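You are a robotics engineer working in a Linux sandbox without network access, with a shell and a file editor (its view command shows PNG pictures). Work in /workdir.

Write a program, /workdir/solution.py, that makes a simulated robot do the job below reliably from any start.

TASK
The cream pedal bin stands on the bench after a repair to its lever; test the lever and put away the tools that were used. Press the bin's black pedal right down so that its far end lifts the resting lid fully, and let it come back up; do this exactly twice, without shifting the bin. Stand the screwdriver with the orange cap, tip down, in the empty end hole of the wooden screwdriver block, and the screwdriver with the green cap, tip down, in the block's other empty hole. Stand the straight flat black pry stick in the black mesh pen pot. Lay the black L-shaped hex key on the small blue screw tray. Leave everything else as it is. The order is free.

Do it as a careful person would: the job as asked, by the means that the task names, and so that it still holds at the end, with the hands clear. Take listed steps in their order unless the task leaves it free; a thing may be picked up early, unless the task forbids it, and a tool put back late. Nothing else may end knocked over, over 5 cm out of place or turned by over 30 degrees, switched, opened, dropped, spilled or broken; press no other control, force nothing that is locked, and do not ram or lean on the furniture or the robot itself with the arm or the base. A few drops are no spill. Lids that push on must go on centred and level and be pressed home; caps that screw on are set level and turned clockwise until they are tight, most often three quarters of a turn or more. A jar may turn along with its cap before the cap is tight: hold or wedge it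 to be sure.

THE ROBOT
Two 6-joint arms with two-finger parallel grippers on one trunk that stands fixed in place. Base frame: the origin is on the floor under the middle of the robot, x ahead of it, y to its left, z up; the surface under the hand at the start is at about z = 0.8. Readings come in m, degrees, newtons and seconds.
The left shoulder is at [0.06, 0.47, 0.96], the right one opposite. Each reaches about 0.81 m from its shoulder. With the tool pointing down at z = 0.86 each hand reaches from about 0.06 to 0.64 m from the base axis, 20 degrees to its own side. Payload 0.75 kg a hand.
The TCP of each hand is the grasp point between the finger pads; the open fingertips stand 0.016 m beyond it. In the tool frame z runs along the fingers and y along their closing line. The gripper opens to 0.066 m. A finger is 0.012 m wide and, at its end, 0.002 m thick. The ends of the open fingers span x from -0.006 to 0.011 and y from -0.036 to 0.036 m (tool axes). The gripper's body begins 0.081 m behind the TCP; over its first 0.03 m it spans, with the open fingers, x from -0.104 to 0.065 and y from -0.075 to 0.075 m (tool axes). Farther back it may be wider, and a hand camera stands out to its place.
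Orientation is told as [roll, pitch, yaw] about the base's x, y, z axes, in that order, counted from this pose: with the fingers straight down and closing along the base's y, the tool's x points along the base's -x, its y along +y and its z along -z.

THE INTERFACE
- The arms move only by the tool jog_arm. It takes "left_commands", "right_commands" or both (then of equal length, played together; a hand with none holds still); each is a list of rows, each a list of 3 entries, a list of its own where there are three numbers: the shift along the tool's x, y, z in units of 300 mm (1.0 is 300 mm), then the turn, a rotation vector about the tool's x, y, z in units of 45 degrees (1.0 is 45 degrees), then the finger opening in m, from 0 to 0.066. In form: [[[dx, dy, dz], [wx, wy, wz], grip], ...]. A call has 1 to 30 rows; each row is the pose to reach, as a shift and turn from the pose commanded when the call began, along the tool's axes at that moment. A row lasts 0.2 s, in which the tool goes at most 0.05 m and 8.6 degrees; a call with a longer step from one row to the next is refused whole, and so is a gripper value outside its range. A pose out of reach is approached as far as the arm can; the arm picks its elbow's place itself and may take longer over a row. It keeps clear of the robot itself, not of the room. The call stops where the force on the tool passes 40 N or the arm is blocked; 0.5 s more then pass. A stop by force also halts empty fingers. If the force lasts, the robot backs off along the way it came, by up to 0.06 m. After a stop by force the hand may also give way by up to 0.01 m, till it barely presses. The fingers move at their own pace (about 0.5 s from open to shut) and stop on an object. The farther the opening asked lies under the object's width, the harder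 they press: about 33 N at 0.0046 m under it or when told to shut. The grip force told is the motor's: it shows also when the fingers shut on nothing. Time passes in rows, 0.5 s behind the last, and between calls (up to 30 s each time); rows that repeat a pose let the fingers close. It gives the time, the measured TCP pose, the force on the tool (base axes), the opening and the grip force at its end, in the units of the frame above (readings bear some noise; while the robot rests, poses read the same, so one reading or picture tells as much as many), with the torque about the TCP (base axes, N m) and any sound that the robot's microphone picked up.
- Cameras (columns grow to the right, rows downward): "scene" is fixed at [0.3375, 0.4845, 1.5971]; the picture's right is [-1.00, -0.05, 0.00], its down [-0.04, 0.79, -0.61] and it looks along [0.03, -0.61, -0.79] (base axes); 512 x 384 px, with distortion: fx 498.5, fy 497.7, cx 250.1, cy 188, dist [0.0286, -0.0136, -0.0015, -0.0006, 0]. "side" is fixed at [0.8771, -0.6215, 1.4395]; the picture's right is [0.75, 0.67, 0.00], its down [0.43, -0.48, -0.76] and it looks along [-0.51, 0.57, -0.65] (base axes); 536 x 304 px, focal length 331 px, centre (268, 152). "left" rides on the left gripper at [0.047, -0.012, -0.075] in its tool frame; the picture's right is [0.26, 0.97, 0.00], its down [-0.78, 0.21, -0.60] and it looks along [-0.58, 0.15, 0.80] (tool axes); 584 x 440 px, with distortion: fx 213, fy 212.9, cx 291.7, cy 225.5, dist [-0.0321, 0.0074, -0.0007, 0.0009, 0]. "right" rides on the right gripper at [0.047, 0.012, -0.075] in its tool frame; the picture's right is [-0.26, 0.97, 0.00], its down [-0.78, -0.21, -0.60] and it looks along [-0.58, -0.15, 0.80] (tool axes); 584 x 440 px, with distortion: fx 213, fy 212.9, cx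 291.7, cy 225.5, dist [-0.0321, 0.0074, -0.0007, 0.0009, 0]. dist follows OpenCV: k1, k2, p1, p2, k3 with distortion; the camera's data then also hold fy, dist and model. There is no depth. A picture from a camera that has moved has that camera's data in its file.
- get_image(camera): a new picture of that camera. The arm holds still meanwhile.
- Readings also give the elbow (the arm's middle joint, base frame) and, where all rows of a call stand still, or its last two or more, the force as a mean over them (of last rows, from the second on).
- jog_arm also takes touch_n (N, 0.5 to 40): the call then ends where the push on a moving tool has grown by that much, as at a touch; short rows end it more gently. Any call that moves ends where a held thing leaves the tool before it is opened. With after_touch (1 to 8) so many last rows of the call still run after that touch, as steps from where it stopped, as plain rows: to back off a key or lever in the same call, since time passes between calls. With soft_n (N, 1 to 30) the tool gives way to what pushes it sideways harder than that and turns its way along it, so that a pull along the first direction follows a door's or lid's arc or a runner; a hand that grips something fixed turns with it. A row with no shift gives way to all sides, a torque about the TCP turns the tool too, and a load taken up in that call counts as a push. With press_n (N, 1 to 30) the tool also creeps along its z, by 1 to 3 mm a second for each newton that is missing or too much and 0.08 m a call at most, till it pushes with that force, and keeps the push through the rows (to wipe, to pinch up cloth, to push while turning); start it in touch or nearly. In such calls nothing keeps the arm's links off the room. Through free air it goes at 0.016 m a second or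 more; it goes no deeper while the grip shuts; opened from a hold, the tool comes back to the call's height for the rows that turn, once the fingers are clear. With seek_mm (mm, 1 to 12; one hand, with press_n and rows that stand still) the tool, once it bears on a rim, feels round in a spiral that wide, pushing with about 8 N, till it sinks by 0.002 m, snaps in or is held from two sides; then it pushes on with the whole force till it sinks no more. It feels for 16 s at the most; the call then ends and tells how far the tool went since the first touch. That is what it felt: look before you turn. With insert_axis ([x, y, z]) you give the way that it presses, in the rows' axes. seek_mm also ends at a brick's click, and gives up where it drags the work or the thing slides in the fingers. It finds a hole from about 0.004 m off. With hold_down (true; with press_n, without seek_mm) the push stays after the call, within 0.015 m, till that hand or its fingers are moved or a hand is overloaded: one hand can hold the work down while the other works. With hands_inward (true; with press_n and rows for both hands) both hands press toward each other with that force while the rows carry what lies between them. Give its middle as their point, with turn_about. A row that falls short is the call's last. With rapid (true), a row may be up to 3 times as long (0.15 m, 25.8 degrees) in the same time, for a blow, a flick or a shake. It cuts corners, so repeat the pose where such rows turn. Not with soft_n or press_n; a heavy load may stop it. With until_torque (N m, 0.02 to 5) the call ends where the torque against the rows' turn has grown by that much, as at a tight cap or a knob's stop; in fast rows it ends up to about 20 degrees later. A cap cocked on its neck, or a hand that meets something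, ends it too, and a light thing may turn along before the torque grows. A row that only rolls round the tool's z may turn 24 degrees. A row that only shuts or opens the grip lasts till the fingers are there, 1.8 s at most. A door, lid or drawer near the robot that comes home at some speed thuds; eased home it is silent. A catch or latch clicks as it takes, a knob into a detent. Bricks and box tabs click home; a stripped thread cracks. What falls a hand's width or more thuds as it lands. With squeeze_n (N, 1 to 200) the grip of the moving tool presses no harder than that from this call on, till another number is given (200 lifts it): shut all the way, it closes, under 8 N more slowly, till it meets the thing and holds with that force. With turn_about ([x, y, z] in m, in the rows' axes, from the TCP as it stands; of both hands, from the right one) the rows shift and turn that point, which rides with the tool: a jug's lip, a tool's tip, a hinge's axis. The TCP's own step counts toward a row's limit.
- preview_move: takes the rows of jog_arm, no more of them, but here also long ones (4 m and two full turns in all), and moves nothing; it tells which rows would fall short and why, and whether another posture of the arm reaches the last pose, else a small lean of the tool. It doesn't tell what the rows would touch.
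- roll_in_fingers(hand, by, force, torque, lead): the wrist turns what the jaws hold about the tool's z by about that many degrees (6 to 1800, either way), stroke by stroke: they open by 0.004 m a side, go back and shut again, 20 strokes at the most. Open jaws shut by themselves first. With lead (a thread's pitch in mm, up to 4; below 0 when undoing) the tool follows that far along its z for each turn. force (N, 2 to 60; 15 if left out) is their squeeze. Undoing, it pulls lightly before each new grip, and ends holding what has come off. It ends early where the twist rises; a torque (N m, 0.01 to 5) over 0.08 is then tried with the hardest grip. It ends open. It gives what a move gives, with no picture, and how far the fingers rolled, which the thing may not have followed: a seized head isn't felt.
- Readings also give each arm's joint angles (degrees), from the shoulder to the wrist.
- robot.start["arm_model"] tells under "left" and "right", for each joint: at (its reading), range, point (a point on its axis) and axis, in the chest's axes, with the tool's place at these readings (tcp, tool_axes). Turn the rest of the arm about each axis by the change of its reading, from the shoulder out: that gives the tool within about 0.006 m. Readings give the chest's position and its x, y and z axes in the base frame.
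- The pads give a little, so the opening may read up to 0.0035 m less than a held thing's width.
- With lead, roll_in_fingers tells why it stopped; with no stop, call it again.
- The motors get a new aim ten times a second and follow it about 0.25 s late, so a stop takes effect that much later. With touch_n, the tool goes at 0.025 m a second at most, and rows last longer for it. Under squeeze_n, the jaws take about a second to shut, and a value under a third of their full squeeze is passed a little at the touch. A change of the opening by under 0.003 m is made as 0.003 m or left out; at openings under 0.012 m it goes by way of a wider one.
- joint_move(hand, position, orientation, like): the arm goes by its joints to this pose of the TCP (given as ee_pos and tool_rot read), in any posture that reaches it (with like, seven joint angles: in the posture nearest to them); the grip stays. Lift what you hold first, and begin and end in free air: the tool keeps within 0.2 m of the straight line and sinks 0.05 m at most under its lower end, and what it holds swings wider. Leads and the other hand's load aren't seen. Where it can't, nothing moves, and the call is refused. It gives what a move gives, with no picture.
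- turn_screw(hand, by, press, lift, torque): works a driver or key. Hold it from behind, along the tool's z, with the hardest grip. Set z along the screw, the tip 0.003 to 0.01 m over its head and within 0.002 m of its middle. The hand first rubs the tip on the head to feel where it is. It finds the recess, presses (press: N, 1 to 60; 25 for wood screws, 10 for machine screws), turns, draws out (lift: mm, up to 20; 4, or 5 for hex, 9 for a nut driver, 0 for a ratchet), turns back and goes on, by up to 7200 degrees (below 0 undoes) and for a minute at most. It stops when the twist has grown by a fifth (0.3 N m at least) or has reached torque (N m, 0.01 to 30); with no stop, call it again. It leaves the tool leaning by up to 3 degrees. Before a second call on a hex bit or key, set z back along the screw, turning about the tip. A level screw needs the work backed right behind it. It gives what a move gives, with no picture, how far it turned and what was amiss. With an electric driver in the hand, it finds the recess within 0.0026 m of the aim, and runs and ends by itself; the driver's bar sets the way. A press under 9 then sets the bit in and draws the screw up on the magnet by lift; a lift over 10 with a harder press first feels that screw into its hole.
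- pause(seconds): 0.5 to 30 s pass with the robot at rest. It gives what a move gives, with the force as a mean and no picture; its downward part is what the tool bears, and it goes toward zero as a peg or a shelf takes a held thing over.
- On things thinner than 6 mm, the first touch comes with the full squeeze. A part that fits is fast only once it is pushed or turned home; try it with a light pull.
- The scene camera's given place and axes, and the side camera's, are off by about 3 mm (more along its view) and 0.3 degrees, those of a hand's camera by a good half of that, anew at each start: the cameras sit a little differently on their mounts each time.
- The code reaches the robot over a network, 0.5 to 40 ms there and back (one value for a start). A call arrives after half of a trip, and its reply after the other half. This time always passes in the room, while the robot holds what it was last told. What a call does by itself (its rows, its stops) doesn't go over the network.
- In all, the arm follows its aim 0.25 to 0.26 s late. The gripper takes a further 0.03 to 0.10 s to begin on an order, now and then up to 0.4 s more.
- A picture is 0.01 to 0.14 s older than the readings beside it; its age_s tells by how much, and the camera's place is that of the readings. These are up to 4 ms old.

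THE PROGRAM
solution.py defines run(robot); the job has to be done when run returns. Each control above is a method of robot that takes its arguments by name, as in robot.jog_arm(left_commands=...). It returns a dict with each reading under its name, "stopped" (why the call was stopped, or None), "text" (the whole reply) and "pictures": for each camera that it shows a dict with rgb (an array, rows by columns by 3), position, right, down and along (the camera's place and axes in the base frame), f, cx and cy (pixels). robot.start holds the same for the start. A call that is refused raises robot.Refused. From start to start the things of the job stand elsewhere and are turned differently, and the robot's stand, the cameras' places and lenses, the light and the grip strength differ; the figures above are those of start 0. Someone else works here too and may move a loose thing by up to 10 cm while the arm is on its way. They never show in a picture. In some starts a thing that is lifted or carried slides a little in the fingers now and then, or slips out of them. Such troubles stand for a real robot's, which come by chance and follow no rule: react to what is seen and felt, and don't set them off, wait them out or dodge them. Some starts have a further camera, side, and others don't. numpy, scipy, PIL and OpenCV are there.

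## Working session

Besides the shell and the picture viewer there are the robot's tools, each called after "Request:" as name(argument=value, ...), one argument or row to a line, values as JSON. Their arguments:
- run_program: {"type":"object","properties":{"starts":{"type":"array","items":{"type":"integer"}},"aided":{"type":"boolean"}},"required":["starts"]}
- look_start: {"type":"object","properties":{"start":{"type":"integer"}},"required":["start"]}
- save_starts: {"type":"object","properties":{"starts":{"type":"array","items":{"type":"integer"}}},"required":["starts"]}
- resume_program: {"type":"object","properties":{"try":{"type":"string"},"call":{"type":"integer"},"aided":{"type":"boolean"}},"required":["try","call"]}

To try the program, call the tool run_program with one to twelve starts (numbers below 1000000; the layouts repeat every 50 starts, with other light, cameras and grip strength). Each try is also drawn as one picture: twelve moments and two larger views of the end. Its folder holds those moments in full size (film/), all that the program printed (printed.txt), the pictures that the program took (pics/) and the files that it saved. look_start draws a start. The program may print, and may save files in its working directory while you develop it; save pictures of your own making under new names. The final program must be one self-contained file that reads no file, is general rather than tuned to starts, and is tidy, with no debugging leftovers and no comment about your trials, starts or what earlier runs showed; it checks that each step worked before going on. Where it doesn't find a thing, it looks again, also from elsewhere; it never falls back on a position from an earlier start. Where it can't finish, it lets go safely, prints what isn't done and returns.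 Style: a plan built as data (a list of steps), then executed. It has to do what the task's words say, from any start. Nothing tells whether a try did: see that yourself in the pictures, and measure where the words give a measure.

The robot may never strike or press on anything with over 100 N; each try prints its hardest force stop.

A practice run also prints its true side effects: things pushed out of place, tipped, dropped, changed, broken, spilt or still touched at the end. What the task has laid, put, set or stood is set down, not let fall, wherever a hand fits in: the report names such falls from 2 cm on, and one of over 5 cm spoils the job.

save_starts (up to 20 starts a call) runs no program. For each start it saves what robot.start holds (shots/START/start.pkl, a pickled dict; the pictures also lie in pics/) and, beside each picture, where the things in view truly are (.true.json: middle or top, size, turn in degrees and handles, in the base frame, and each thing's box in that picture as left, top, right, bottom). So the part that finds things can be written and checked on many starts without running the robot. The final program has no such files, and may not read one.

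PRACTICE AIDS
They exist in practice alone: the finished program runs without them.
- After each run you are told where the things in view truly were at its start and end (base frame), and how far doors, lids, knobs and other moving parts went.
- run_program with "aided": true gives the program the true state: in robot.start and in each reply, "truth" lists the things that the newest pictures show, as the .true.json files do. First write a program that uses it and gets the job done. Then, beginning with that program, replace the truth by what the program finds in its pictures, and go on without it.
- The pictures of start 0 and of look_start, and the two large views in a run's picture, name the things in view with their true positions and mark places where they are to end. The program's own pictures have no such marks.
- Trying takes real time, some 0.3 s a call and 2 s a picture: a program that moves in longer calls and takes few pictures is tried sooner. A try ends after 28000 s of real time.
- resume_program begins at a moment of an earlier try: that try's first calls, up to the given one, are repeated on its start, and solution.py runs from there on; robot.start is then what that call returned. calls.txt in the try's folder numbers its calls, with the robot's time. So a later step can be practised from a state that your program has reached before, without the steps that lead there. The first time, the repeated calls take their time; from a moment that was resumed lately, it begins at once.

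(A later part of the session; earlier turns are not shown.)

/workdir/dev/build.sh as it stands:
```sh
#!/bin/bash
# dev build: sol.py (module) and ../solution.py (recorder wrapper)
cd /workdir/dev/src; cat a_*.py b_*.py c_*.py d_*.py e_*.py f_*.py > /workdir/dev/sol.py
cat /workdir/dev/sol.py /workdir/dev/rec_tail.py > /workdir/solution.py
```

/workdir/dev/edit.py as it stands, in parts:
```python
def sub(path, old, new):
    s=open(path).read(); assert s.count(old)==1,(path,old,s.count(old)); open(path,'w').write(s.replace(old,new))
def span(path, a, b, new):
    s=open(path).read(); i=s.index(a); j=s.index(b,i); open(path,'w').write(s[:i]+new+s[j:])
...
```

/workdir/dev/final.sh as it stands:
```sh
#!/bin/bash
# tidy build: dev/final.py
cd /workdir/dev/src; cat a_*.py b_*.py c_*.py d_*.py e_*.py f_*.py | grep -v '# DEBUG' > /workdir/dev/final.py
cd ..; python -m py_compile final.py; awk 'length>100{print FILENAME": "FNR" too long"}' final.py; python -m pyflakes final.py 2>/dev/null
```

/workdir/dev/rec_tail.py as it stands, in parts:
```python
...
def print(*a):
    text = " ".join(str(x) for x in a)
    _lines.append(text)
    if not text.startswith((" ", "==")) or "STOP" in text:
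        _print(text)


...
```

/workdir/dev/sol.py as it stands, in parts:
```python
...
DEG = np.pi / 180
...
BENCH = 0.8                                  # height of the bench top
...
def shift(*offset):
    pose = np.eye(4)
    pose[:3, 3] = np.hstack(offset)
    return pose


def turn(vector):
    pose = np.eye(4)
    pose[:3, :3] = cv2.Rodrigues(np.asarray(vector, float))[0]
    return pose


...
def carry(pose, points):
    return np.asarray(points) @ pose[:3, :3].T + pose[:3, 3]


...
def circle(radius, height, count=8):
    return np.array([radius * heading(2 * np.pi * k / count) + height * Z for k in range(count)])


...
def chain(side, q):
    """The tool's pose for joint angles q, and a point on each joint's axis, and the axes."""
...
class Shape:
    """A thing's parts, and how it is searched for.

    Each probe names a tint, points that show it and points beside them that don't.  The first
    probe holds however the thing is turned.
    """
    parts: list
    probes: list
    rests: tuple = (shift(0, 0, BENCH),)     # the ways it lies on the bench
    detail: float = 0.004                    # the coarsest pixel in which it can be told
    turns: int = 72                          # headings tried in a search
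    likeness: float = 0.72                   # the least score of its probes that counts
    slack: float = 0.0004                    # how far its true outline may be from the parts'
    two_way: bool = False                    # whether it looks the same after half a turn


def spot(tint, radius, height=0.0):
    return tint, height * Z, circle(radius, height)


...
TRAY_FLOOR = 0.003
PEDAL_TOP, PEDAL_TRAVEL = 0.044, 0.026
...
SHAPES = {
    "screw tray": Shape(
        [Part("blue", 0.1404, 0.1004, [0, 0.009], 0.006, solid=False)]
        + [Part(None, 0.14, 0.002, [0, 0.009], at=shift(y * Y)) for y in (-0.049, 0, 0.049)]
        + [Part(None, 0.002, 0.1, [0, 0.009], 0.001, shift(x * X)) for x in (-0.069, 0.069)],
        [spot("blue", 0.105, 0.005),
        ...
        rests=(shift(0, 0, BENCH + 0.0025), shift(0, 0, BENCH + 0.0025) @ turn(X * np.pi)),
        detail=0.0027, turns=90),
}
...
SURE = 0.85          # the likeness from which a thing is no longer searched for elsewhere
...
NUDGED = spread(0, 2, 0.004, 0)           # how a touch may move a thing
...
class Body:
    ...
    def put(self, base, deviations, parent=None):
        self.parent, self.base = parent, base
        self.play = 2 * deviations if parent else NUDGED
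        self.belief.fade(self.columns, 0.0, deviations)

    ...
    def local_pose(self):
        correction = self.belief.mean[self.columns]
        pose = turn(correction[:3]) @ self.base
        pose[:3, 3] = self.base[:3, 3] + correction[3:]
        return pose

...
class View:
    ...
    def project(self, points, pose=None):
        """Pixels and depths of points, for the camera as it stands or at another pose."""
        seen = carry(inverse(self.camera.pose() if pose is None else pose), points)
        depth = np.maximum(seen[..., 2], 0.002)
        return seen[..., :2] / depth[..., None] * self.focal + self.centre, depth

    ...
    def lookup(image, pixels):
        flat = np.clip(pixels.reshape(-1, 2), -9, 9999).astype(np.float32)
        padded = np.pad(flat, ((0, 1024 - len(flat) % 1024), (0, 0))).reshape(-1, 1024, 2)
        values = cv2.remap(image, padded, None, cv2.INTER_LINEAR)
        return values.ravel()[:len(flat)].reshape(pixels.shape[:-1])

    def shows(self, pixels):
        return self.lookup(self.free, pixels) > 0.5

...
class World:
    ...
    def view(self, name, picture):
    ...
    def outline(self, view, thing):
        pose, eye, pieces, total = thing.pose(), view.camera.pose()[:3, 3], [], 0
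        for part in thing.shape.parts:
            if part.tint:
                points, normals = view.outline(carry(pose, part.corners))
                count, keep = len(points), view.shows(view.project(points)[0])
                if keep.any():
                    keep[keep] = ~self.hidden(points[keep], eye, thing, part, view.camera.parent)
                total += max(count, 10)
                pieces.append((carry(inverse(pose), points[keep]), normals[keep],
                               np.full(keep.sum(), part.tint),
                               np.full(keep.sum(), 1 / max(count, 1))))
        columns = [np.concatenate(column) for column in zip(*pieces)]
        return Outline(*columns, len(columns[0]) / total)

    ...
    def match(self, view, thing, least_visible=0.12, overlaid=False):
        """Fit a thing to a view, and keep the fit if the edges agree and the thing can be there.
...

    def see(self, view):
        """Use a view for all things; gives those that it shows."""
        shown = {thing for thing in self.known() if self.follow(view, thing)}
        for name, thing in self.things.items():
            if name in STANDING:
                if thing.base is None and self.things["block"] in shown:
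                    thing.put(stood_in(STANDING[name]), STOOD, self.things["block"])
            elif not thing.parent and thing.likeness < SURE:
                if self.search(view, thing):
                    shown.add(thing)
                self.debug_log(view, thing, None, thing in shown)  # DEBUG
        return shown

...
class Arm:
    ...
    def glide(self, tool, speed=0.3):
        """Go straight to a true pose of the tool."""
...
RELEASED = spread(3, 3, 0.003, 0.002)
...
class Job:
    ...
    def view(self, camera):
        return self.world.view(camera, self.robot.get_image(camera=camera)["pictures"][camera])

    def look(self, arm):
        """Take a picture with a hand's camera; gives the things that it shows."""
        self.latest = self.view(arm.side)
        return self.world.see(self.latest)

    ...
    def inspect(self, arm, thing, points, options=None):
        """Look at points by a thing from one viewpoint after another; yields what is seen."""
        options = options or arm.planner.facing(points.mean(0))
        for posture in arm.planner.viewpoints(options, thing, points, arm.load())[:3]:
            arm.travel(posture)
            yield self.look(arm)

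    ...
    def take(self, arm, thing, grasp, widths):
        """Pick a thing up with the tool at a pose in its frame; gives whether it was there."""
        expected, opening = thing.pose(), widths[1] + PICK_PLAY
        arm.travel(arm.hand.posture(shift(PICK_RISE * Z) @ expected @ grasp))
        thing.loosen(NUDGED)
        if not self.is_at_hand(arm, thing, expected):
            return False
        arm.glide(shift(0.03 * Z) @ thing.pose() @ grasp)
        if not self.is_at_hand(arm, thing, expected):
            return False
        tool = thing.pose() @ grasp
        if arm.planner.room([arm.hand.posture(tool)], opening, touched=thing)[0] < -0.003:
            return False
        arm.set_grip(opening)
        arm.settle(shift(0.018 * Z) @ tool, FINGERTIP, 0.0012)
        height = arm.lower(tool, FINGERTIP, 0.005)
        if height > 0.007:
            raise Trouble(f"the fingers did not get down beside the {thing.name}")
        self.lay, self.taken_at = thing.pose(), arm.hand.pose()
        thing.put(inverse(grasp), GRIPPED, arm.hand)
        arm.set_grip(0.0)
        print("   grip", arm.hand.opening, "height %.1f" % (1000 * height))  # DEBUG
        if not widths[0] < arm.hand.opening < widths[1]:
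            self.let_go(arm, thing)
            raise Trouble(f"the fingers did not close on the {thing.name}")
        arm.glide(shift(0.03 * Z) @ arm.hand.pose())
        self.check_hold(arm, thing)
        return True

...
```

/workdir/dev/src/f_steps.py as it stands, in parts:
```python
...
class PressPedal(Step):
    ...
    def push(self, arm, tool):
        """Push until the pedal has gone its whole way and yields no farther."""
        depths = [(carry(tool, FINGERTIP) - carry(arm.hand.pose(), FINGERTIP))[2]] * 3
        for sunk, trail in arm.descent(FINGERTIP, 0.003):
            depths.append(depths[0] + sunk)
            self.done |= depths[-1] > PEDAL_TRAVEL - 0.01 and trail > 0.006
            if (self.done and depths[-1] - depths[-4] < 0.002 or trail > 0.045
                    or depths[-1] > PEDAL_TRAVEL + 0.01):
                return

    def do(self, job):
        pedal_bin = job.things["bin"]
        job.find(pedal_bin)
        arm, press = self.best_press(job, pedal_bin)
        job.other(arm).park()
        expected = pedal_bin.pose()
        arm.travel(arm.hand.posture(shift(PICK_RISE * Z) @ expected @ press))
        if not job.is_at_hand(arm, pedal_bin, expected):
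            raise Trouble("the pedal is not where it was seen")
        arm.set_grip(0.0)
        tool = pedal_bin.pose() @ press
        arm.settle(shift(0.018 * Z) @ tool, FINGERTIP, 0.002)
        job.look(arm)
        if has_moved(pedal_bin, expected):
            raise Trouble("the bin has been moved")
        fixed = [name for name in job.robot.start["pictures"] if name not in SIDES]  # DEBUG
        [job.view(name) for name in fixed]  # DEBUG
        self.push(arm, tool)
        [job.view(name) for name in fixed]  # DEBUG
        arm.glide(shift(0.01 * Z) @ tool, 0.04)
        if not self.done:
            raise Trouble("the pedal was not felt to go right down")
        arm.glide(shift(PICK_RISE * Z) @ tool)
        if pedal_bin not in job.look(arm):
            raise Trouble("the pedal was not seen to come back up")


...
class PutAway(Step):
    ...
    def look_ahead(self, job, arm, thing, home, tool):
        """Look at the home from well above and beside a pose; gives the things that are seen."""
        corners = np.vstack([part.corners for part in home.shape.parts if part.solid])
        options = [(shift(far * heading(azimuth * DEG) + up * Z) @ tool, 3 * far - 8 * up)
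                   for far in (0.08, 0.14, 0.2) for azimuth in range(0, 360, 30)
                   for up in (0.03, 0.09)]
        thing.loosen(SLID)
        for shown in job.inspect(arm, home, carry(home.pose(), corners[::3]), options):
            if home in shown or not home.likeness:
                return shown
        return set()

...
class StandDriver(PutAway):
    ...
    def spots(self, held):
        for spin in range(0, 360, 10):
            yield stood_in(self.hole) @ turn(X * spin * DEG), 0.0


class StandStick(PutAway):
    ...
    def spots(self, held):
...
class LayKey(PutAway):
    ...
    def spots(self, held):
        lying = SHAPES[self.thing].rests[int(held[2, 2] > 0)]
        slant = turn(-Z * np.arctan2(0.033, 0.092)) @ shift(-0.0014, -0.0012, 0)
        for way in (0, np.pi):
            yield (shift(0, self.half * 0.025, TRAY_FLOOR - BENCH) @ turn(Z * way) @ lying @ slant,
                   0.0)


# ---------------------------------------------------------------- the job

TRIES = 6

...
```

```bash
cd /workdir; python - <<'E'
import glob,re,numpy as np
peaks=[];ped=[]
for f in sorted(glob.glob('runs/01[89]_*/debug.txt')+glob.glob('runs/02[12]_*/debug.txt')):
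    step='';cur=[]
    for l in list(open(f))+['end']:
        m=re.match(r'\s+low \[(.*?)\] trail (\S+) \[(.*?)\]',l)
        if m:
            cur.append([*map(float,m[1].split()),float(m[2]),*map(float,m[3].split())]);continue
        if cur:
            a=np.array(cur);cur=[]
            base=np.median(a[:3,6])
            if 'pedal' in step:
                k=np.argmax(-a[:,2]>-a[:,2].min()*0-a[-1,2]-2)
                ped.append((f[5:17],a[:k,3].max(),a[:k,6].max()-base,a[-1,3],a[-1,6]-base,-a[-1,2]))
            else: peaks.append((a[-1,6]-base,a[-2,6]-base,f[5:17],step[3:25],a[-1,3],np.linalg.norm(a[-1,4:])))
        if l.startswith('=='): step=l
peaks.sort(reverse=True)
print(len(peaks),np.percentile([p[0] for p in peaks],[10,50,90,99]))
for p in peaks[:12]: print('%.1f %.1f %s %s trail %.1f |F| %.1f'%p)
for p in ped[::2]: print('%s moving: trail %.1f dF %.1f   end: trail %.1f dF %.1f sunk %.1f'%p)
E
sed -n 1,146p dev/src/a_geometry.py
```

```text
264 [ 2.1    8.7   14.77  20.211]
21.8 8.6 022_start182 lay the hex key on the trail 3.9 |F| 28.9
20.8 8.6 019_start166 lay the hex key on the trail 2.8 |F| 27.7
20.4 13.3 022_start182 stand the green screwd trail 5.7 |F| 27.6
20.1 12.0 018_start152 lay the hex key on the trail 3.9 |F| 27.0
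18.6 11.4 021_start177 lay the hex key on the trail 4.7 |F| 25.5
18.0 12.2 019_start161 stand the pry stick in trail 6.0 |F| 24.8
17.7 12.1 019_start163 lay the hex key on the trail 7.0 |F| 25.1
17.2 11.2 018_start155 lay the hex key on the trail 4.9 |F| 24.4
17.1 11.1 022_start179 lay the hex key on the trail 9.3 |F| 26.0
17.1 10.6 019_start166 stand the pry stick in trail 5.9 |F| 24.1
17.0 9.7 022_start181 stand the pry stick in trail 5.2 |F| 24.3
16.8 8.9 022_start173 lay the hex key on the trail 3.5 |F| 22.6
018_start151 moving: trail 27.0 dF 12.9   end: trail 22.8 dF 12.1 sunk 40.2
018_start152 moving: trail 16.1 dF 12.1   end: trail 19.6 dF 16.7 sunk 43.4
018_start153 moving: trail 15.2 dF 12.3   end: trail 18.7 dF 16.9 sunk 44.3
018_start154 moving: trail 14.2 dF 12.6   end: trail 18.7 dF 16.6 sunk 44.3
018_start155 moving: trail 16.2 dF 12.0   end: trail 20.9 dF 19.2 sunk 42.1
018_start157 moving: trail 15.1 dF 11.4   end: trail 17.4 dF 14.6 sunk 45.6
019_start159 moving: trail 21.4 dF 11.5   end: trail 24.7 dF 14.6 sunk 44.3
019_start160 moving: trail 16.0 dF 11.5   end: trail 18.0 dF 15.9 sunk 42.0
019_start161 moving: trail 16.7 dF 10.7   end: trail 19.8 dF 14.2 sunk 43.2
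019_start163 moving: trail 22.4 dF 11.8   end: trail 26.5 dF 16.4 sunk 42.5
019_start164 moving: trail 20.6 dF 13.2   end: trail 24.4 dF 16.4 sunk 41.6
019_start166 moving: trail 15.8 dF 10.4   end: trail 19.7 dF 14.5 sunk 43.3
019_start167 moving: trail 18.0 dF 12.7   end: trail 24.0 dF 18.7 sunk 42.0
019_start168 moving: trail 14.0 dF 12.4   end: trail 16.2 dF 17.1 sunk 40.8
021_start169 moving: trail 24.6 dF 10.6   end: trail 25.5 dF 14.9 sunk 40.5
021_start170 moving: trail 17.1 dF 11.7   end: trail 20.8 dF 17.0 sunk 42.2
021_start171 moving: trail 18.0 dF 11.6   end: trail 20.7 dF 16.4 sunk 42.3
021_start173 moving: trail 12.5 dF 12.5   end: trail 16.4 dF 20.1 sunk 46.6
021_start174 moving: trail 18.8 dF 12.4   end: trail 22.5 dF 18.8 sunk 43.5
021_start175 moving: trail 12.1 dF 12.0   end: trail 15.5 dF 17.0 sunk 44.5
021_start176 moving: trail 15.6 dF 11.6   end: trail 19.2 dF 15.8 sunk 43.8
021_start177 moving: trail 17.0 dF 11.6   end: trail 20.4 dF 14.9 sunk 39.6
022_start173 moving: trail 14.0 dF 11.9   end: trail 17.7 dF 18.4 sunk 45.3
022_start178 moving: trail 21.2 dF 11.8   end: trail 25.3 dF 15.8 sunk 43.7
022_start179 moving: trail 14.0 dF 12.1   end: trail 17.2 dF 18.0 sunk 45.8
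022_start180 moving: trail 17.8 dF 10.4   end: trail 21.9 dF 17.0 sunk 41.1
022_start181 moving: trail 16.9 dF 10.7   end: trail 20.2 dF 15.1 sunk 45.8
022_start182 moving: trail 40.1 dF 10.9   end: trail 46.1 dF 11.4 sunk 22.9
022_start182 moving: trail 38.5 dF 11.3   end: trail 39.1 dF 13.3 sunk 44.9
022_start184 moving: trail 17.8 dF 12.0   end: trail 22.9 dF 15.9 sunk 43.1
022_start185 moving: trail 21.8 dF 11.2   end: trail 25.6 dF 15.8 sunk 46.4
"""Test the lever of a pedal bin and put away the tools that were used.

The job is the list PLAN at the end of this file.  Every picture is matched against the
outlines of the things on the bench; one Kalman filter keeps their poses together with the
errors of the joint readings and of the camera mounts.  Moves are planned against that
estimate and closed on the joint readings.  Lengths are in metres, angles in radians.
"""
import itertools
from dataclasses import dataclass

import cv2
import numpy as np
from scipy.sparse.csgraph import dijkstra
from scipy.spatial.transform import Rotation

DEG = np.pi / 180
X, Y, Z = np.eye(3)
SIDES = ("left", "right")
BENCH = 0.8                                  # height of the bench top
WORK_AREA = ((0.15, -0.65), (0.80, 0.65))    # corners of the part of it that is searched


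class Trouble(Exception):
    """A step did not work as planned."""


# ---------------------------------------------------------------- poses (4 x 4 matrices)

def unit(v):
    return v / np.maximum(np.linalg.norm(v, axis=-1, keepdims=True), 1e-12)


def shift(*offset):
    pose = np.eye(4)
    pose[:3, 3] = np.hstack(offset)
    return pose


def turn(vector):
    pose = np.eye(4)
    pose[:3, :3] = cv2.Rodrigues(np.asarray(vector, float))[0]
    return pose


def aimed(place, along, x_hint):
    """The pose at a place whose z lies along a direction and whose x is nearest to a hint."""
    pose = shift(place)
    z = unit(np.asarray(along, float))
    y = unit(np.cross(z, x_hint))
    pose[:3, :3] = np.column_stack([np.cross(y, z), y, z])
    return pose


def inverse(pose):
    return np.linalg.inv(pose)


def carry(pose, points):
    return np.asarray(points) @ pose[:3, :3].T + pose[:3, 3]


def rotation_vector(pose):
    return Rotation.from_matrix(pose[:3, :3]).as_rotvec()


def heading(azimuth, elevation=0.0):
    return np.array([np.cos(azimuth) * np.cos(elevation),
                     np.sin(azimuth) * np.cos(elevation), np.sin(elevation)])


def line(start, end, count):
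    return np.linspace(np.array(start, float), np.array(end, float), count)


def circle(radius, height, count=8):
    return np.array([radius * heading(2 * np.pi * k / count) + height * Z for k in range(count)])


# ---------------------------------------------------------------- the robot's build

SHOULDER = {"left": np.array([0.06, 0.47, 0.96]), "right": np.array([0.06, -0.47, 0.96])}
UPPER_ARM, UPPER_ARM_KINK = np.hypot(0.3, 0.05955), np.arctan2(0.05955, 0.3)
FOREARM, HAND = 0.3, 0.1997
JOINT_LOW = np.array([-120, -95, 25, -160, 15, -162]) * DEG     # the wrist always stays bent
JOINT_HIGH = np.array([120, 62, 165, 160, 118, 162]) * DEG
OPEN = 0.066
FINGERTIP = np.array([0.004, 0.0, 0.0155])                      # in the tool frame
# Convex pieces of one finger: x, distance outside the opening, z in the tool frame.
FINGER = (np.array([[0.009, 0, 0.016], [-0.001, 0, 0.016], [0.009, 0.002, 0.016],
                    [-0.001, 0.002, 0.016], [0.022, 0.005, -0.042], [0.022, 0.023, -0.042],
                    [-0.027, 0.006, -0.054], [-0.027, 0.024, -0.054]]),
          np.array([[x, y, z] for y in (0.005, 0.025) for x, z in
                    ((0.024, -0.040), (0.029, -0.047), (0.027, -0.056), (0.019, -0.085),
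                     (-0.02, -0.09), (-0.027, -0.054))]))
# Balls (x, y, z, radius) that cover one finger, and the rest of the hand.
FINGER_BALLS = np.array(
    [[x, 0.001 + 0.17 * back, 0.0135 - back, 0.0025 + 0.16 * back]
     for back in (0, 0.005, 0.012, 0.021, 0.032, 0.046, 0.062, 0.08)
     for x in np.linspace(0.001 - 0.3 * min(back, 0.06), 0.007 + 0.2 * min(back, 0.06), 3)])
HAND_BALLS = np.array(
    [[x, y, -0.096, 0.021] for x in (-0.012, 0.01) for y in np.linspace(-0.06, 0.06, 6)]
    + [[0.05, 0.0, -0.079, 0.024], [-0.05, 0, -0.125, 0.022], [-0.08, 0, -0.12, 0.034],
       [0, 0, -0.125, 0.036], [0, 0, -0.16, 0.036], [0, 0, -0.2, 0.038]])


def chain(side, q):
    """The tool's pose for joint angles q, and a point on each joint's axis, and the axes."""
    waist = turn(Z * q[0])
    forearm = waist @ turn(Y * (q[1] + q[2]))
    rolled = forearm @ turn(Z * q[3])
    tool = rolled @ turn(Y * q[4]) @ turn(Z * q[5])
    elbow = SHOULDER[side] + UPPER_ARM * heading(q[0], np.pi / 2 - q[1] - UPPER_ARM_KINK)
    wrist = elbow + FOREARM * forearm[:3, 2]
    tool[:3, 3] = wrist + HAND * tool[:3, 2]
    points = np.array([SHOULDER[side], SHOULDER[side], elbow, wrist, wrist, wrist])
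    axes = np.array([Z, waist[:3, 1], waist[:3, 1], forearm[:3, 2], rolled[:3, 1], tool[:3, 2]])
    return tool, points, axes


def joints_for(side, tool):
    """The joint angles for a tool pose, with the elbow up; they may lie beyond the limits."""
    wrist = carry(tool, -HAND * Z) - SHOULDER[side]
    far = np.linalg.norm(wrist)
    waist, lean = np.arctan2(wrist[1], wrist[0]), np.arccos(wrist[2] / far)
    upper, lower = (np.arccos(np.clip((a * a + far * far - b * b) / (2 * a * far), -1, 1))
                    for a, b in ((UPPER_ARM, FOREARM), (FOREARM, UPPER_ARM)))
    rest = inverse(turn(Z * waist) @ turn(Y * (lean + lower))) @ tool
    return np.array([waist, lean - upper - UPPER_ARM_KINK, upper + lower + UPPER_ARM_KINK,
                     np.arctan2(rest[1, 2], rest[0, 2]), np.arccos(np.clip(rest[2, 2], -1, 1)),
                     np.arctan2(rest[2, 1], -rest[2, 0])])


def joint_room(q):
    """How far the joints are from their nearest limit; below zero beyond it."""
    return min((q - JOINT_LOW).min(), (JOINT_HIGH - q).min())


def arm_balls(side, q, opening):
    """Balls that cover an arm in a posture: first the fingers, then the hand, then the links."""
    tool, points, _ = chain(side, q)
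    finger = FINGER_BALLS + [0, opening / 2, 0, 0]
    hand = np.vstack([finger, finger * [1, -1, 1, 1], HAND_BALLS])
    hand[:, :3] = carry(tool, hand[:, :3])
    links = np.vstack([line(points[3], points[2], 8)[1:], line(points[2], points[1], 6)[1:-1]])
    return np.vstack([hand, np.column_stack([links, np.full(len(links), 0.048)])])
```

```bash
cd /workdir/dev; cp -r src src_v5; cat edit.py; python - <<'E'
from edit import *
sub(B,'''    two_way: bool = False                    # whether it looks the same after half a turn
''','''    two_way: bool = False                    # whether it looks the same after half a turn
    limb: tuple = ()                         # points beside a part that sticks out along y

    def corners(self):
        return np.vstack([part.corners for part in self.parts if part.solid])
''')
sub(B,'''        detail=0.0027, turns=90),''','''        detail=0.0027, turns=90,
        limb=[(x, y, 0) for x in (0.038, 0.052) for y in (0.02, 0.03)]),''')
sub(C,'''                count, keep = len(points), view.shows(view.project(points)[0])
''','''                count = len(points)
                keep = view.shows(view.project(points)[0]) & (points[:, 2] > BENCH - 0.008)
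''')
sub(C,'''    def see(self, view):''','''    def droop(self, view, thing):
        """Where a thing's limb would lie off the white bench, it hangs down over the edge."""
        pose = thing.pose()
        pixels = view.project(carry(pose, thing.shape.limb))[0]
        if (abs(pose[2, 2]) > 0.9 and view.shows(pixels).all()
                and view.lookup(view.tints["black"], pixels).min() > 0.35):
            thing.put(pose @ turn(-X * np.sign(pose[2, 2]) * np.pi / 2), NUDGED)
            print("   droop")  # DEBUG

    def see(self, view):''')
sub(C,'''                self.debug_log(view, thing, None, thing in shown)  # DEBUG
''','''                if thing in shown and thing.shape.limb and thing.likeness < SURE:
                    self.droop(view, thing)
                self.debug_log(view, thing, None, thing in shown)  # DEBUG
''')
sub(E,'''        arm.glide(shift(0.03 * Z) @ arm.hand.pose())
        self.check_hold''','''        lowest = carry(self.lay, thing.shape.corners())[:, 2].min()
        arm.glide(shift(max(BENCH + 0.03 - lowest, 0.03) * Z) @ arm.hand.pose())
        self.check_hold''')
sub(F,'''        corners = np.vstack([part.corners for part in home.shape.parts if part.solid])
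''','')
sub(F,'''carry(home.pose(), corners[::3]), options):''','''carry(home.pose(), home.shape.corners()[::3]), options):''')
span(F,'''        lying = SHAPES[self.thing]''','''

# ---------------------------------------------------------------- the job''','''        """Both ends lie on the tray; the corner is raised for a key that was taken hanging."""
        ends_on_x = (shift(-0.015 * Y) @ turn(-Z * np.arctan2(0.033, 0.092))
                     @ shift(-0.0014, -0.0012, 0))
        for way, side, raised in itertools.product((0, np.pi), (1, -1), (0, 45, 65)):
            yield (shift(0, self.half * 0.025, TRAY_FLOOR + 0.0025) @ turn(Z * way)
                   @ shift(side * 0.015 * Y) @ turn(X * (side * (90 - raised) - 90) * DEG)
                   @ ends_on_x, raised / 15)

    def confirm(self, job, arm, thing, home):
        """A raised corner has sunk onto the tray by now."""
        placed = thing.local_pose()
        if abs(placed[2, 2]) < 0.9:
            flat = [spot for spot, raised in self.spots(placed) if not raised]
            thing.put(min(flat, key=lambda spot: np.abs(spot - placed).sum()), RELEASED, home)
        super().confirm(job, arm, thing, home)
''')
sub(F,'or trail > 0.045','or trail > 0.07')
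sub(F,'''        if pedal_bin not in job.look(arm):
            raise''','''        sights = job.inspect(arm, pedal_bin, carry(pedal_bin.pose(), circle(0.04, PEDAL_TOP)))
        if not any(pedal_bin in shown for shown in itertools.chain([job.look(arm)], sights)):
            raise''')
E
grep -n "home.shape.corners" -B4 -A4 src/f_steps.py; grep -n "def spots" -A22 src/f_steps.py | tail -26; bash final.sh
```

```text
def sub(path, old, new):
    s=open(path).read(); assert s.count(old)==1,(path,old,s.count(old)); open(path,'w').write(s.replace(old,new))
def span(path, a, b, new):
    s=open(path).read(); i=s.index(a); j=s.index(b,i); open(path,'w').write(s[:i]+new+s[j:])
A,B,C,D,E,F=('/workdir/dev/src/'+n+'.py' for n in 'a_geometry b_shapes c_world d_motion e_job f_steps'.split())
188-        options = [(shift(far * heading(azimuth * DEG) + up * Z) @ tool, 3 * far - 8 * up)
189-                   for far in (0.08, 0.14, 0.2) for azimuth in range(0, 360, 30)
190-                   for up in (0.03, 0.09)]
191-        thing.loosen(SLID)
192:        for shown in job.inspect(arm, home, carry(home.pose(), home.shape.corners()[::3]), options):
193-            if home in shown or not home.likeness:
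194-                return shown
195-        return set()
196-
330-        return np.zeros(3)
331-
--
355:    def spots(self, held):
356-        """Both ends lie on the tray; the corner is raised for a key that was taken hanging."""
357-        ends_on_x = (shift(-0.015 * Y) @ turn(-Z * np.arctan2(0.033, 0.092))
358-                     @ shift(-0.0014, -0.0012, 0))
359-        for way, side, raised in itertools.product((0, np.pi), (1, -1), (0, 45, 65)):
360-            yield (shift(0, self.half * 0.025, TRAY_FLOOR + 0.0025) @ turn(Z * way)
361-                   @ shift(side * 0.015 * Y) @ turn(X * (side * (90 - raised) - 90) * DEG)
362-                   @ ends_on_x, raised / 15)
363-
364-    def confirm(self, job, arm, thing, home):
365-        """A raised corner has sunk onto the tray by now."""
366-        placed = thing.local_pose()
367-        if abs(placed[2, 2]) < 0.9:
368-            flat = [spot for spot, raised in self.spots(placed) if not raised]
369-            thing.put(min(flat, key=lambda spot: np.abs(spot - placed).sum()), RELEASED, home)
370-        super().confirm(job, arm, thing, home)
371-
372-
373-# ---------------------------------------------------------------- the job
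374-
375-TRIES = 6
376-
377-
```

```bash
cd /workdir/dev; export OMP_NUM_THREADS=1 OPENBLAS_NUM_THREADS=1; bash build.sh; cat rec_tail.py; cat replay.py
```

```text
class Recorder:
    on_view = None

    def __init__(self, robot):
        self.robot, self.start, self.Refused = robot, robot.start, robot.Refused
        self.log, self.words, self.pics = [("start", {}, robot.start)], [], 0

    def __getattr__(self, name):
        def call(**kw):
            o = getattr(self.robot, name)(**kw)
            self.log.append((name, kw, o))
            if o.get("stopped"):
                print("   STOP", o["stopped"][:150])
            return o
        return call

    def attach(self, job):
        w = job.world
        self.job = job

        def log(view, thing, vis, found):
            n = thing.name[:4]
            if vis is None:
                self.words.append(f'?{n}{"+" if found else "-"}{thing.likeness:.2f}')
            elif vis >= 0.12:
                d = getattr(w, "debug", [0] * 6)
                self.words.append(f'{n} {vis:.1f}/{d[5]:.1f}/{d[3]:.0f}{"" if found else "!!"}')
        w.debug_log = log
        see = w.see

        def seeing(view, *a, **k):
            self.words.clear()
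            r = see(view, *a, **k)
            print(f"   [{len(self.log) - 1}] {view.camera.name}", " ".join(self.words))
            if self.on_view:
                self.on_view(w, view, len(self.log) - 1)
            return r
        w.see = seeing


real_run = run
_print, _lines = print, []


def print(*a):
    text = " ".join(str(x) for x in a)
    _lines.append(text)
    if not text.startswith((" ", "==")) or "STOP" in text:
        _print(text)


def run(robot):
    import pickle
    np.set_printoptions(suppress=True, linewidth=200)
    rec = Recorder(robot)
    try:
        real_run(rec)
    finally:
        pickle.dump(rec.log, open("log.pkl", "wb"))
        open("debug.txt", "w").write("\n".join(_lines) + "\n")
from dbg import *; import io,contextlib
class Replay:
    class Refused(Exception): pass
    def __init__(s,L): s.L=L; s.k=0; s.start=L[0][2]
    def __getattr__(s,name):
        def call(**kw):
            s.k+=1
            if s.k>=len(s.L) or s.k>s.last: raise KeyboardInterrupt
            n,kw0,o=s.L[s.k]
            if n!=name: print('DIVERGED',s.k,n,name); raise KeyboardInterrupt
            return o
        return call
def replay(run,want,sc=1,last=None):
    ns={}; exec(open(f'/workdir/runs/{run}/solution.py').read(),ns)
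    L=pickle.load(open(f'/workdir/runs/{run}/log.pkl','rb')); r=Replay(L); r.last=last or max(want); rec=ns['Recorder'](r); ims={}
    def on(w,v,k):
        if k in want: ims[k]=draw(w,v,sc); cv2.putText(ims[k],str(k),(5,20),0,0.7,(0,0,255),2)
    rec.on_view=on
    try:
        with contextlib.redirect_stdout(io.StringIO()): ns['real_run'](rec)
    except KeyboardInterrupt: pass
    return [ims[k] for k in want if k in ims],rec
if __name__=='__main__':
    want=[int(a) for a in sys.argv[2:]]; sc=int(os.environ.get('SC',1)); ims,_=replay(sys.argv[1],want,sc); sheet(ims,min(len(ims),3 if sc==1 else 2))
```

Request:
run_program(
  starts=[29,79,32,129],
)

```text
start 29: the program ran to its end; ended at 648 s after 472 calls; force stops 1, the hardest at 40 N; side effects: none; picture: runs/024_start29/film.png
truly, at the start (base frame, m): star driver middle [0.353, 0.12, 0.807], turned -90.0 degrees; orange driver's hole top [0.56, 0.054, 0.805], turned -90.0 degrees; five point driver middle [0.373, 0.0, 0.807], turned -90.0 degrees; green driver's hole top [0.56, 0.018, 0.805], turned -90.0 degrees; nylon pry stick middle [0.375, 0.195, 0.802], turned -175.0 degrees; pen pot middle [0.419, 0.364, 0.849], turned -86.0 degrees; hex key middle [0.277, -0.071, 0.788], turned 170.0 degrees; screw tray middle [0.409, -0.258, 0.804], turned 60.0 degrees; pedal middle [0.519, 0.229, 0.839], turned to -0.0 degrees (shut 0.0, open 6.0); flat driver middle [0.561, -0.054, 0.872], turned -90.0 degrees; cross driver middle [0.561, -0.018, 0.872], turned -90.0 degrees; pedal bin lid middle [0.659, 0.28, 1.163], turned to -0.0 degrees (shut 0.0, open 94.0); driver block middle [0.56, 0.0, 0.821], turned -90.0 degrees; pedal bin middle [0.66, 0.28, 0.972], turned -70.0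 degrees
truly, at the end (base frame, m): star driver middle [0.561, 0.056, 0.872], turned 74.0 degrees; orange driver's hole top [0.564, 0.055, 0.805], turned -89.0 degrees; five point driver middle [0.568, 0.019, 0.872], turned 85.0 degrees; green driver's hole top [0.564, 0.019, 0.805], turned -89.0 degrees; nylon pry stick middle [0.378, 0.194, 0.802], turned -175.0 degrees; pen pot middle [0.419, 0.364, 0.849], turned -86.0 degrees; hex key middle [0.459, -0.267, 0.805], turned 79.0 degrees; screw tray middle [0.419, -0.249, 0.804], turned 60.0 degrees; pedal middle [0.519, 0.228, 0.839], turned to -0.0 degrees (shut 0.0, open 6.0); fault note middle [0.45, 0.55, 0.8], turned -90.0 degrees; battery link middle [0.415, -0.208, 0.804], turned 68.0 degrees; pedal bin lid middle [0.659, 0.279, 1.163], turned to -0.0 degrees (shut 0.0, open 94.0)
truly, parts that move: pedal turns from 0 (shut) to 6 (open) degrees: -0 at the start, -0 to 6.5 on the way, -0 at the end; pedal bin lid turns from 0 (shut) to 94 (open) degrees: -0 at the start, -0 to 8.9 on the way, -0 at the end; laptop lid turns from 0 (shut) to 125 (open) degrees: -0 at the start, -0 to -0 on the way, -0 at the end
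Trouble while trying to lay the hex key on the screw tray: the hex key could not be set down in its place.
   STOP stopped in row 3 (left hand): it sank and bears again, or is held from two sides; the commanded pose is now the measured one
   STOP stopped in row 3 (left hand): it sank and bears again, or is held from two sides; the commanded pose is now the measured one
   STOP stopped in row 1 (left hand): the force on the tool passed its limit at 40 N (the readings are from after the stop); the commanded pose is now the mea
Trouble while trying to stand the pry stick in the pen pot: the left arm stopped in row 1 (left hand): the force on the tool passed its limit at 40 N (the readings are from after the stop); the commanded pose is now the measured one.
Trouble while trying to stand the pry stick in the pen pot: no hand can get at the pry stick.
Trouble while trying to stand the pry stick in the pen pot: no hand can get at the pry stick.
Trouble while trying to stand the pry stick in the pen pot: no hand can get at the pry stick.
Trouble while trying to stand the pry stick in the pen pot: no hand can get at the pry stick.
Trouble while trying to stand the pry stick in the pen pot: no hand can get at the pry stick.
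Not done: stand the pry stick in the pen pot.

start 79: the program ran to its end; ended at 829 s after 607 calls; force stops 0; side effects: none; picture: runs/024_start79/film.png
truly, at the start (base frame, m): star driver middle [0.353, 0.12, 0.807], turned -90.0 degrees; orange driver's hole top [0.56, 0.054, 0.805], turned -90.0 degrees; five point driver middle [0.373, 0.0, 0.807], turned -90.0 degrees; green driver's hole top [0.56, 0.018, 0.805], turned -90.0 degrees; nylon pry stick middle [0.375, 0.195, 0.802], turned -174.0 degrees; pen pot middle [0.419, 0.364, 0.849], turned -86.0 degrees; hex key middle [0.278, -0.067, 0.789], turned 170.0 degrees; screw tray middle [0.409, -0.258, 0.804], turned 60.0 degrees; pedal middle [0.519, 0.229, 0.839], turned to -0.0 degrees (shut 0.0, open 6.0); pedal bin lid middle [0.659, 0.28, 1.163], turned to -0.0 degrees (shut 0.0, open 94.0); flat driver middle [0.561, -0.054, 0.872], turned -90.0 degrees; cross driver middle [0.561, -0.018, 0.872], turned -90.0 degrees; battery link middle [0.405, -0.217, 0.804], turned 68.0 degrees; pedal bin middle [0.66, 0.28, 0.972], turned -70.0 degrees; driver block middle [0.56, 0.0, 0.821], turned -90.0 degrees; fault note middle [0.45, 0.55, 0.8], turned -90.0 degrees
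truly, at the end (base frame, m): star driver middle [0.551, 0.059, 0.872], turned 76.0 degrees; orange driver's hole top [0.555, 0.056, 0.805], turned -90.0 degrees; five point driver middle [0.559, 0.02, 0.872], turned 81.0 degrees; green driver's hole top [0.555, 0.02, 0.805], turned -90.0 degrees; nylon pry stick middle [0.427, 0.363, 0.863], turned 13.0 degrees; pen pot middle [0.419, 0.364, 0.849], turned -86.0 degrees; hex key middle [0.272, -0.06, 0.788], turned -165.0 degrees; screw tray middle [0.412, -0.235, 0.804], turned 65.0 degrees; pedal middle [0.519, 0.229, 0.839], turned to -0.0 degrees (shut 0.0, open 6.0); fault note middle [0.45, 0.55, 0.8], turned -90.0 degrees; battery link middle [0.406, -0.194, 0.804], turned 73.0 degrees; pedal bin lid middle [0.659, 0.28, 1.163], turned to -0.0 degrees (shut 0.0, open 94.0)
truly, parts that move: pedal turns from 0 (shut) to 6 (open) degrees: -0 at the start, -0 to 6.5 on the way, -0 at the end; pedal bin lid turns from 0 (shut) to 94 (open) degrees: -0 at the start, -0 to 24.4 on the way, -0 at the end; laptop lid turns from 0 (shut) to 125 (open) degrees: -0 at the start, -0 to -0 on the way, -0 at the end
Trouble while trying to lay the hex key on the screw tray: the hex key could not be set down in its place.
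Trouble while trying to stand the green screwdriver in the inner hole: the right arm fell short.
Trouble while trying to lay the hex key on the screw tray: the hex key could not be set down in its place.
   STOP stopped in row 3 (left hand): it sank and bears again, or is held from two sides; the commanded pose is now the measured one
Trouble while trying to lay the hex key on the screw tray: no hand can get at the hex key.
Trouble while trying to lay the hex key on the screw tray: no hand can get at the hex key.
Trouble while trying to lay the hex key on the screw tray: no hand can get at the hex key.
Trouble while trying to lay the hex key on the screw tray: no hand can get at the hex key.
Not done: lay the hex key on the screw tray.

start 32: the program ran to its end; ended at 537 s after 388 calls; force stops 0; side effects: none; picture: runs/024_start32/film.png
truly, at the start (base frame, m): star driver middle [0.353, 0.02, 0.807], turned -90.0 degrees; orange driver's hole top [0.56, -0.046, 0.805], turned -90.0 degrees; five point driver middle [0.372, -0.1, 0.807], turned -90.0 degrees; green driver's hole top [0.56, -0.082, 0.805], turned -90.0 degrees; nylon pry stick middle [0.292, -0.011, 0.802], turned 5.0 degrees; pen pot middle [0.429, 0.139, 0.849], turned 170.0 degrees; hex key middle [0.29, -0.263, 0.802], turned 2.0 degrees; screw tray middle [0.452, -0.411, 0.804], turned -98.0 degrees; pedal middle [0.519, 0.129, 0.839], turned to -0.0 degrees (shut 0.0, open 6.0); flat driver middle [0.561, -0.154, 0.872], turned -90.0 degrees; cross driver middle [0.561, -0.118, 0.872], turned -90.0 degrees; driver block middle [0.56, -0.1, 0.821], turned -90.0 degrees; pedal bin lid middle [0.659, 0.18, 1.163], turned to -0.0 degrees (shut 0.0, open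 94.0); battery link middle [0.471, -0.448, 0.804], turned -90.0 degrees; pedal bin middle [0.66, 0.18, 0.972], turned -70.0 degrees
truly, at the end (base frame, m): star driver middle [0.561, -0.046, 0.872], turned 72.0 degrees; orange driver's hole top [0.563, -0.048, 0.805], turned -91.0 degrees; five point driver middle [0.562, -0.086, 0.872], turned 87.0 degrees; green driver's hole top [0.563, -0.084, 0.805], turned -91.0 degrees; nylon pry stick middle [0.433, 0.141, 0.862], turned 170.0 degrees; pen pot middle [0.427, 0.14, 0.849], turned 170.0 degrees; hex key middle [0.437, -0.411, 0.805], turned -118.0 degrees; screw tray middle [0.448, -0.409, 0.804], turned -98.0 degrees; pedal middle [0.519, 0.129, 0.839], turned to -0.0 degrees (shut 0.0, open 6.0); battery link middle [0.468, -0.447, 0.804], turned -90.0 degrees
truly, parts that move: pedal turns from 0 (shut) to 6 (open) degrees: -0 at the start, -0 to 6.5 on the way, -0 at the end; pedal bin lid turns from 0 (shut) to 94 (open) degrees: -0 at the start, -0 to 10.2 on the way, -0 at the end; laptop lid turns from 0 (shut) to 125 (open) degrees: -0 at the start, -0 to -0 on the way, -0 at the end; glue drying box power key slides from 0 (shut) to 2 (open) mm: -0 at the start, -0 to -0 on the way, -0 at the end
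   STOP stopped in row 3 (right hand): it sank and bears again, or is held from two sides; the commanded pose is now the measured one
   STOP stopped in row 6 (right hand): the held thing left the tool; the commanded pose is now the measured one
Trouble while trying to stand the orange screwdriver in the end hole: the right arm stopped in row 6 (right hand): the held thing left the tool; the commanded pose is now the measured one.
   STOP stopped in row 3 (left hand): it sank and bears again, or is held from two sides; the commanded pose is now the measured one

start 129: the program ran to its end; ended at 702 s after 497 calls; force stops 0; side effects: none; picture: runs/024_start129/film.png
truly, at the start (base frame, m): star driver middle [0.353, 0.12, 0.807], turned -90.0 degrees; orange driver's hole top [0.56, 0.054, 0.805], turned -90.0 degrees; five point driver middle [0.373, 0.0, 0.807], turned -90.0 degrees; green driver's hole top [0.56, 0.018, 0.805], turned -90.0 degrees; nylon pry stick middle [0.375, 0.195, 0.802], turned -174.0 degrees; pen pot middle [0.419, 0.364, 0.849], turned -86.0 degrees; hex key middle [0.277, -0.071, 0.788], turned 170.0 degrees; screw tray middle [0.409, -0.258, 0.804], turned 60.0 degrees; pedal middle [0.519, 0.229, 0.839], turned to -0.0 degrees (shut 0.0, open 6.0); flat driver middle [0.561, -0.054, 0.872], turned -90.0 degrees; cross driver middle [0.561, -0.018, 0.872], turned -90.0 degrees; battery link middle [0.405, -0.217, 0.804], turned 68.0 degrees; pedal bin lid middle [0.659, 0.28, 1.163], turned to -0.0 degrees (shut 0.0, open 94.0); driver block middle [0.56, 0.0, 0.821], turned -90.0 degrees; pedal bin middle [0.66, 0.28, 0.972], turned -70.0 degrees
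truly, at the end (base frame, m): star driver middle [0.559, 0.05, 0.872], turned 75.0 degrees; orange driver's hole top [0.555, 0.051, 0.805], turned -87.0 degrees; five point driver middle [0.553, 0.012, 0.872], turned 7.0 degrees; green driver's hole top [0.557, 0.015, 0.805], turned -87.0 degrees; nylon pry stick middle [0.43, 0.385, 0.871], turned 66.0 degrees; pen pot middle [0.419, 0.364, 0.849], turned -86.0 degrees; hex key middle [0.454, -0.271, 0.805], turned 78.0 degrees; screw tray middle [0.416, -0.251, 0.804], turned 60.0 degrees; pedal middle [0.519, 0.229, 0.839], turned to -0.0 degrees (shut 0.0, open 6.0); fault note middle [0.45, 0.55, 0.8], turned -90.0 degrees; board screw middle [0.368, -0.272, 0.805], turned 139.0 degrees; board screw middle [0.38, -0.256, 0.805], turned 179.0 degrees; battery link middle [0.412, -0.21, 0.804], turned 67.0 degrees; pedal bin lid middle [0.659, 0.28, 1.163], turned to -0.0 degrees (shut 0.0, open 94.0)
truly, parts that move: pedal turns from 0 (shut) to 6 (open) degrees: -0 at the start, -0 to 6.5 on the way, -0 at the end; pedal bin lid turns from 0 (shut) to 94 (open) degrees: -0 at the start, -0 to 6.9 on the way, -0 at the end; laptop lid turns from 0 (shut) to 125 (open) degrees: -0 at the start, -0 to -0 on the way, -0 at the end
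Trouble while trying to lay the hex key on the screw tray: the hex key did not stay in its place.
   STOP stopped in row 3 (right hand): it sank and bears again, or is held from two sides; the commanded pose is now the measured one
   STOP stopped in row 3 (left hand): it sank and bears again, or is held from two sides; the commanded pose is now the measured one
```

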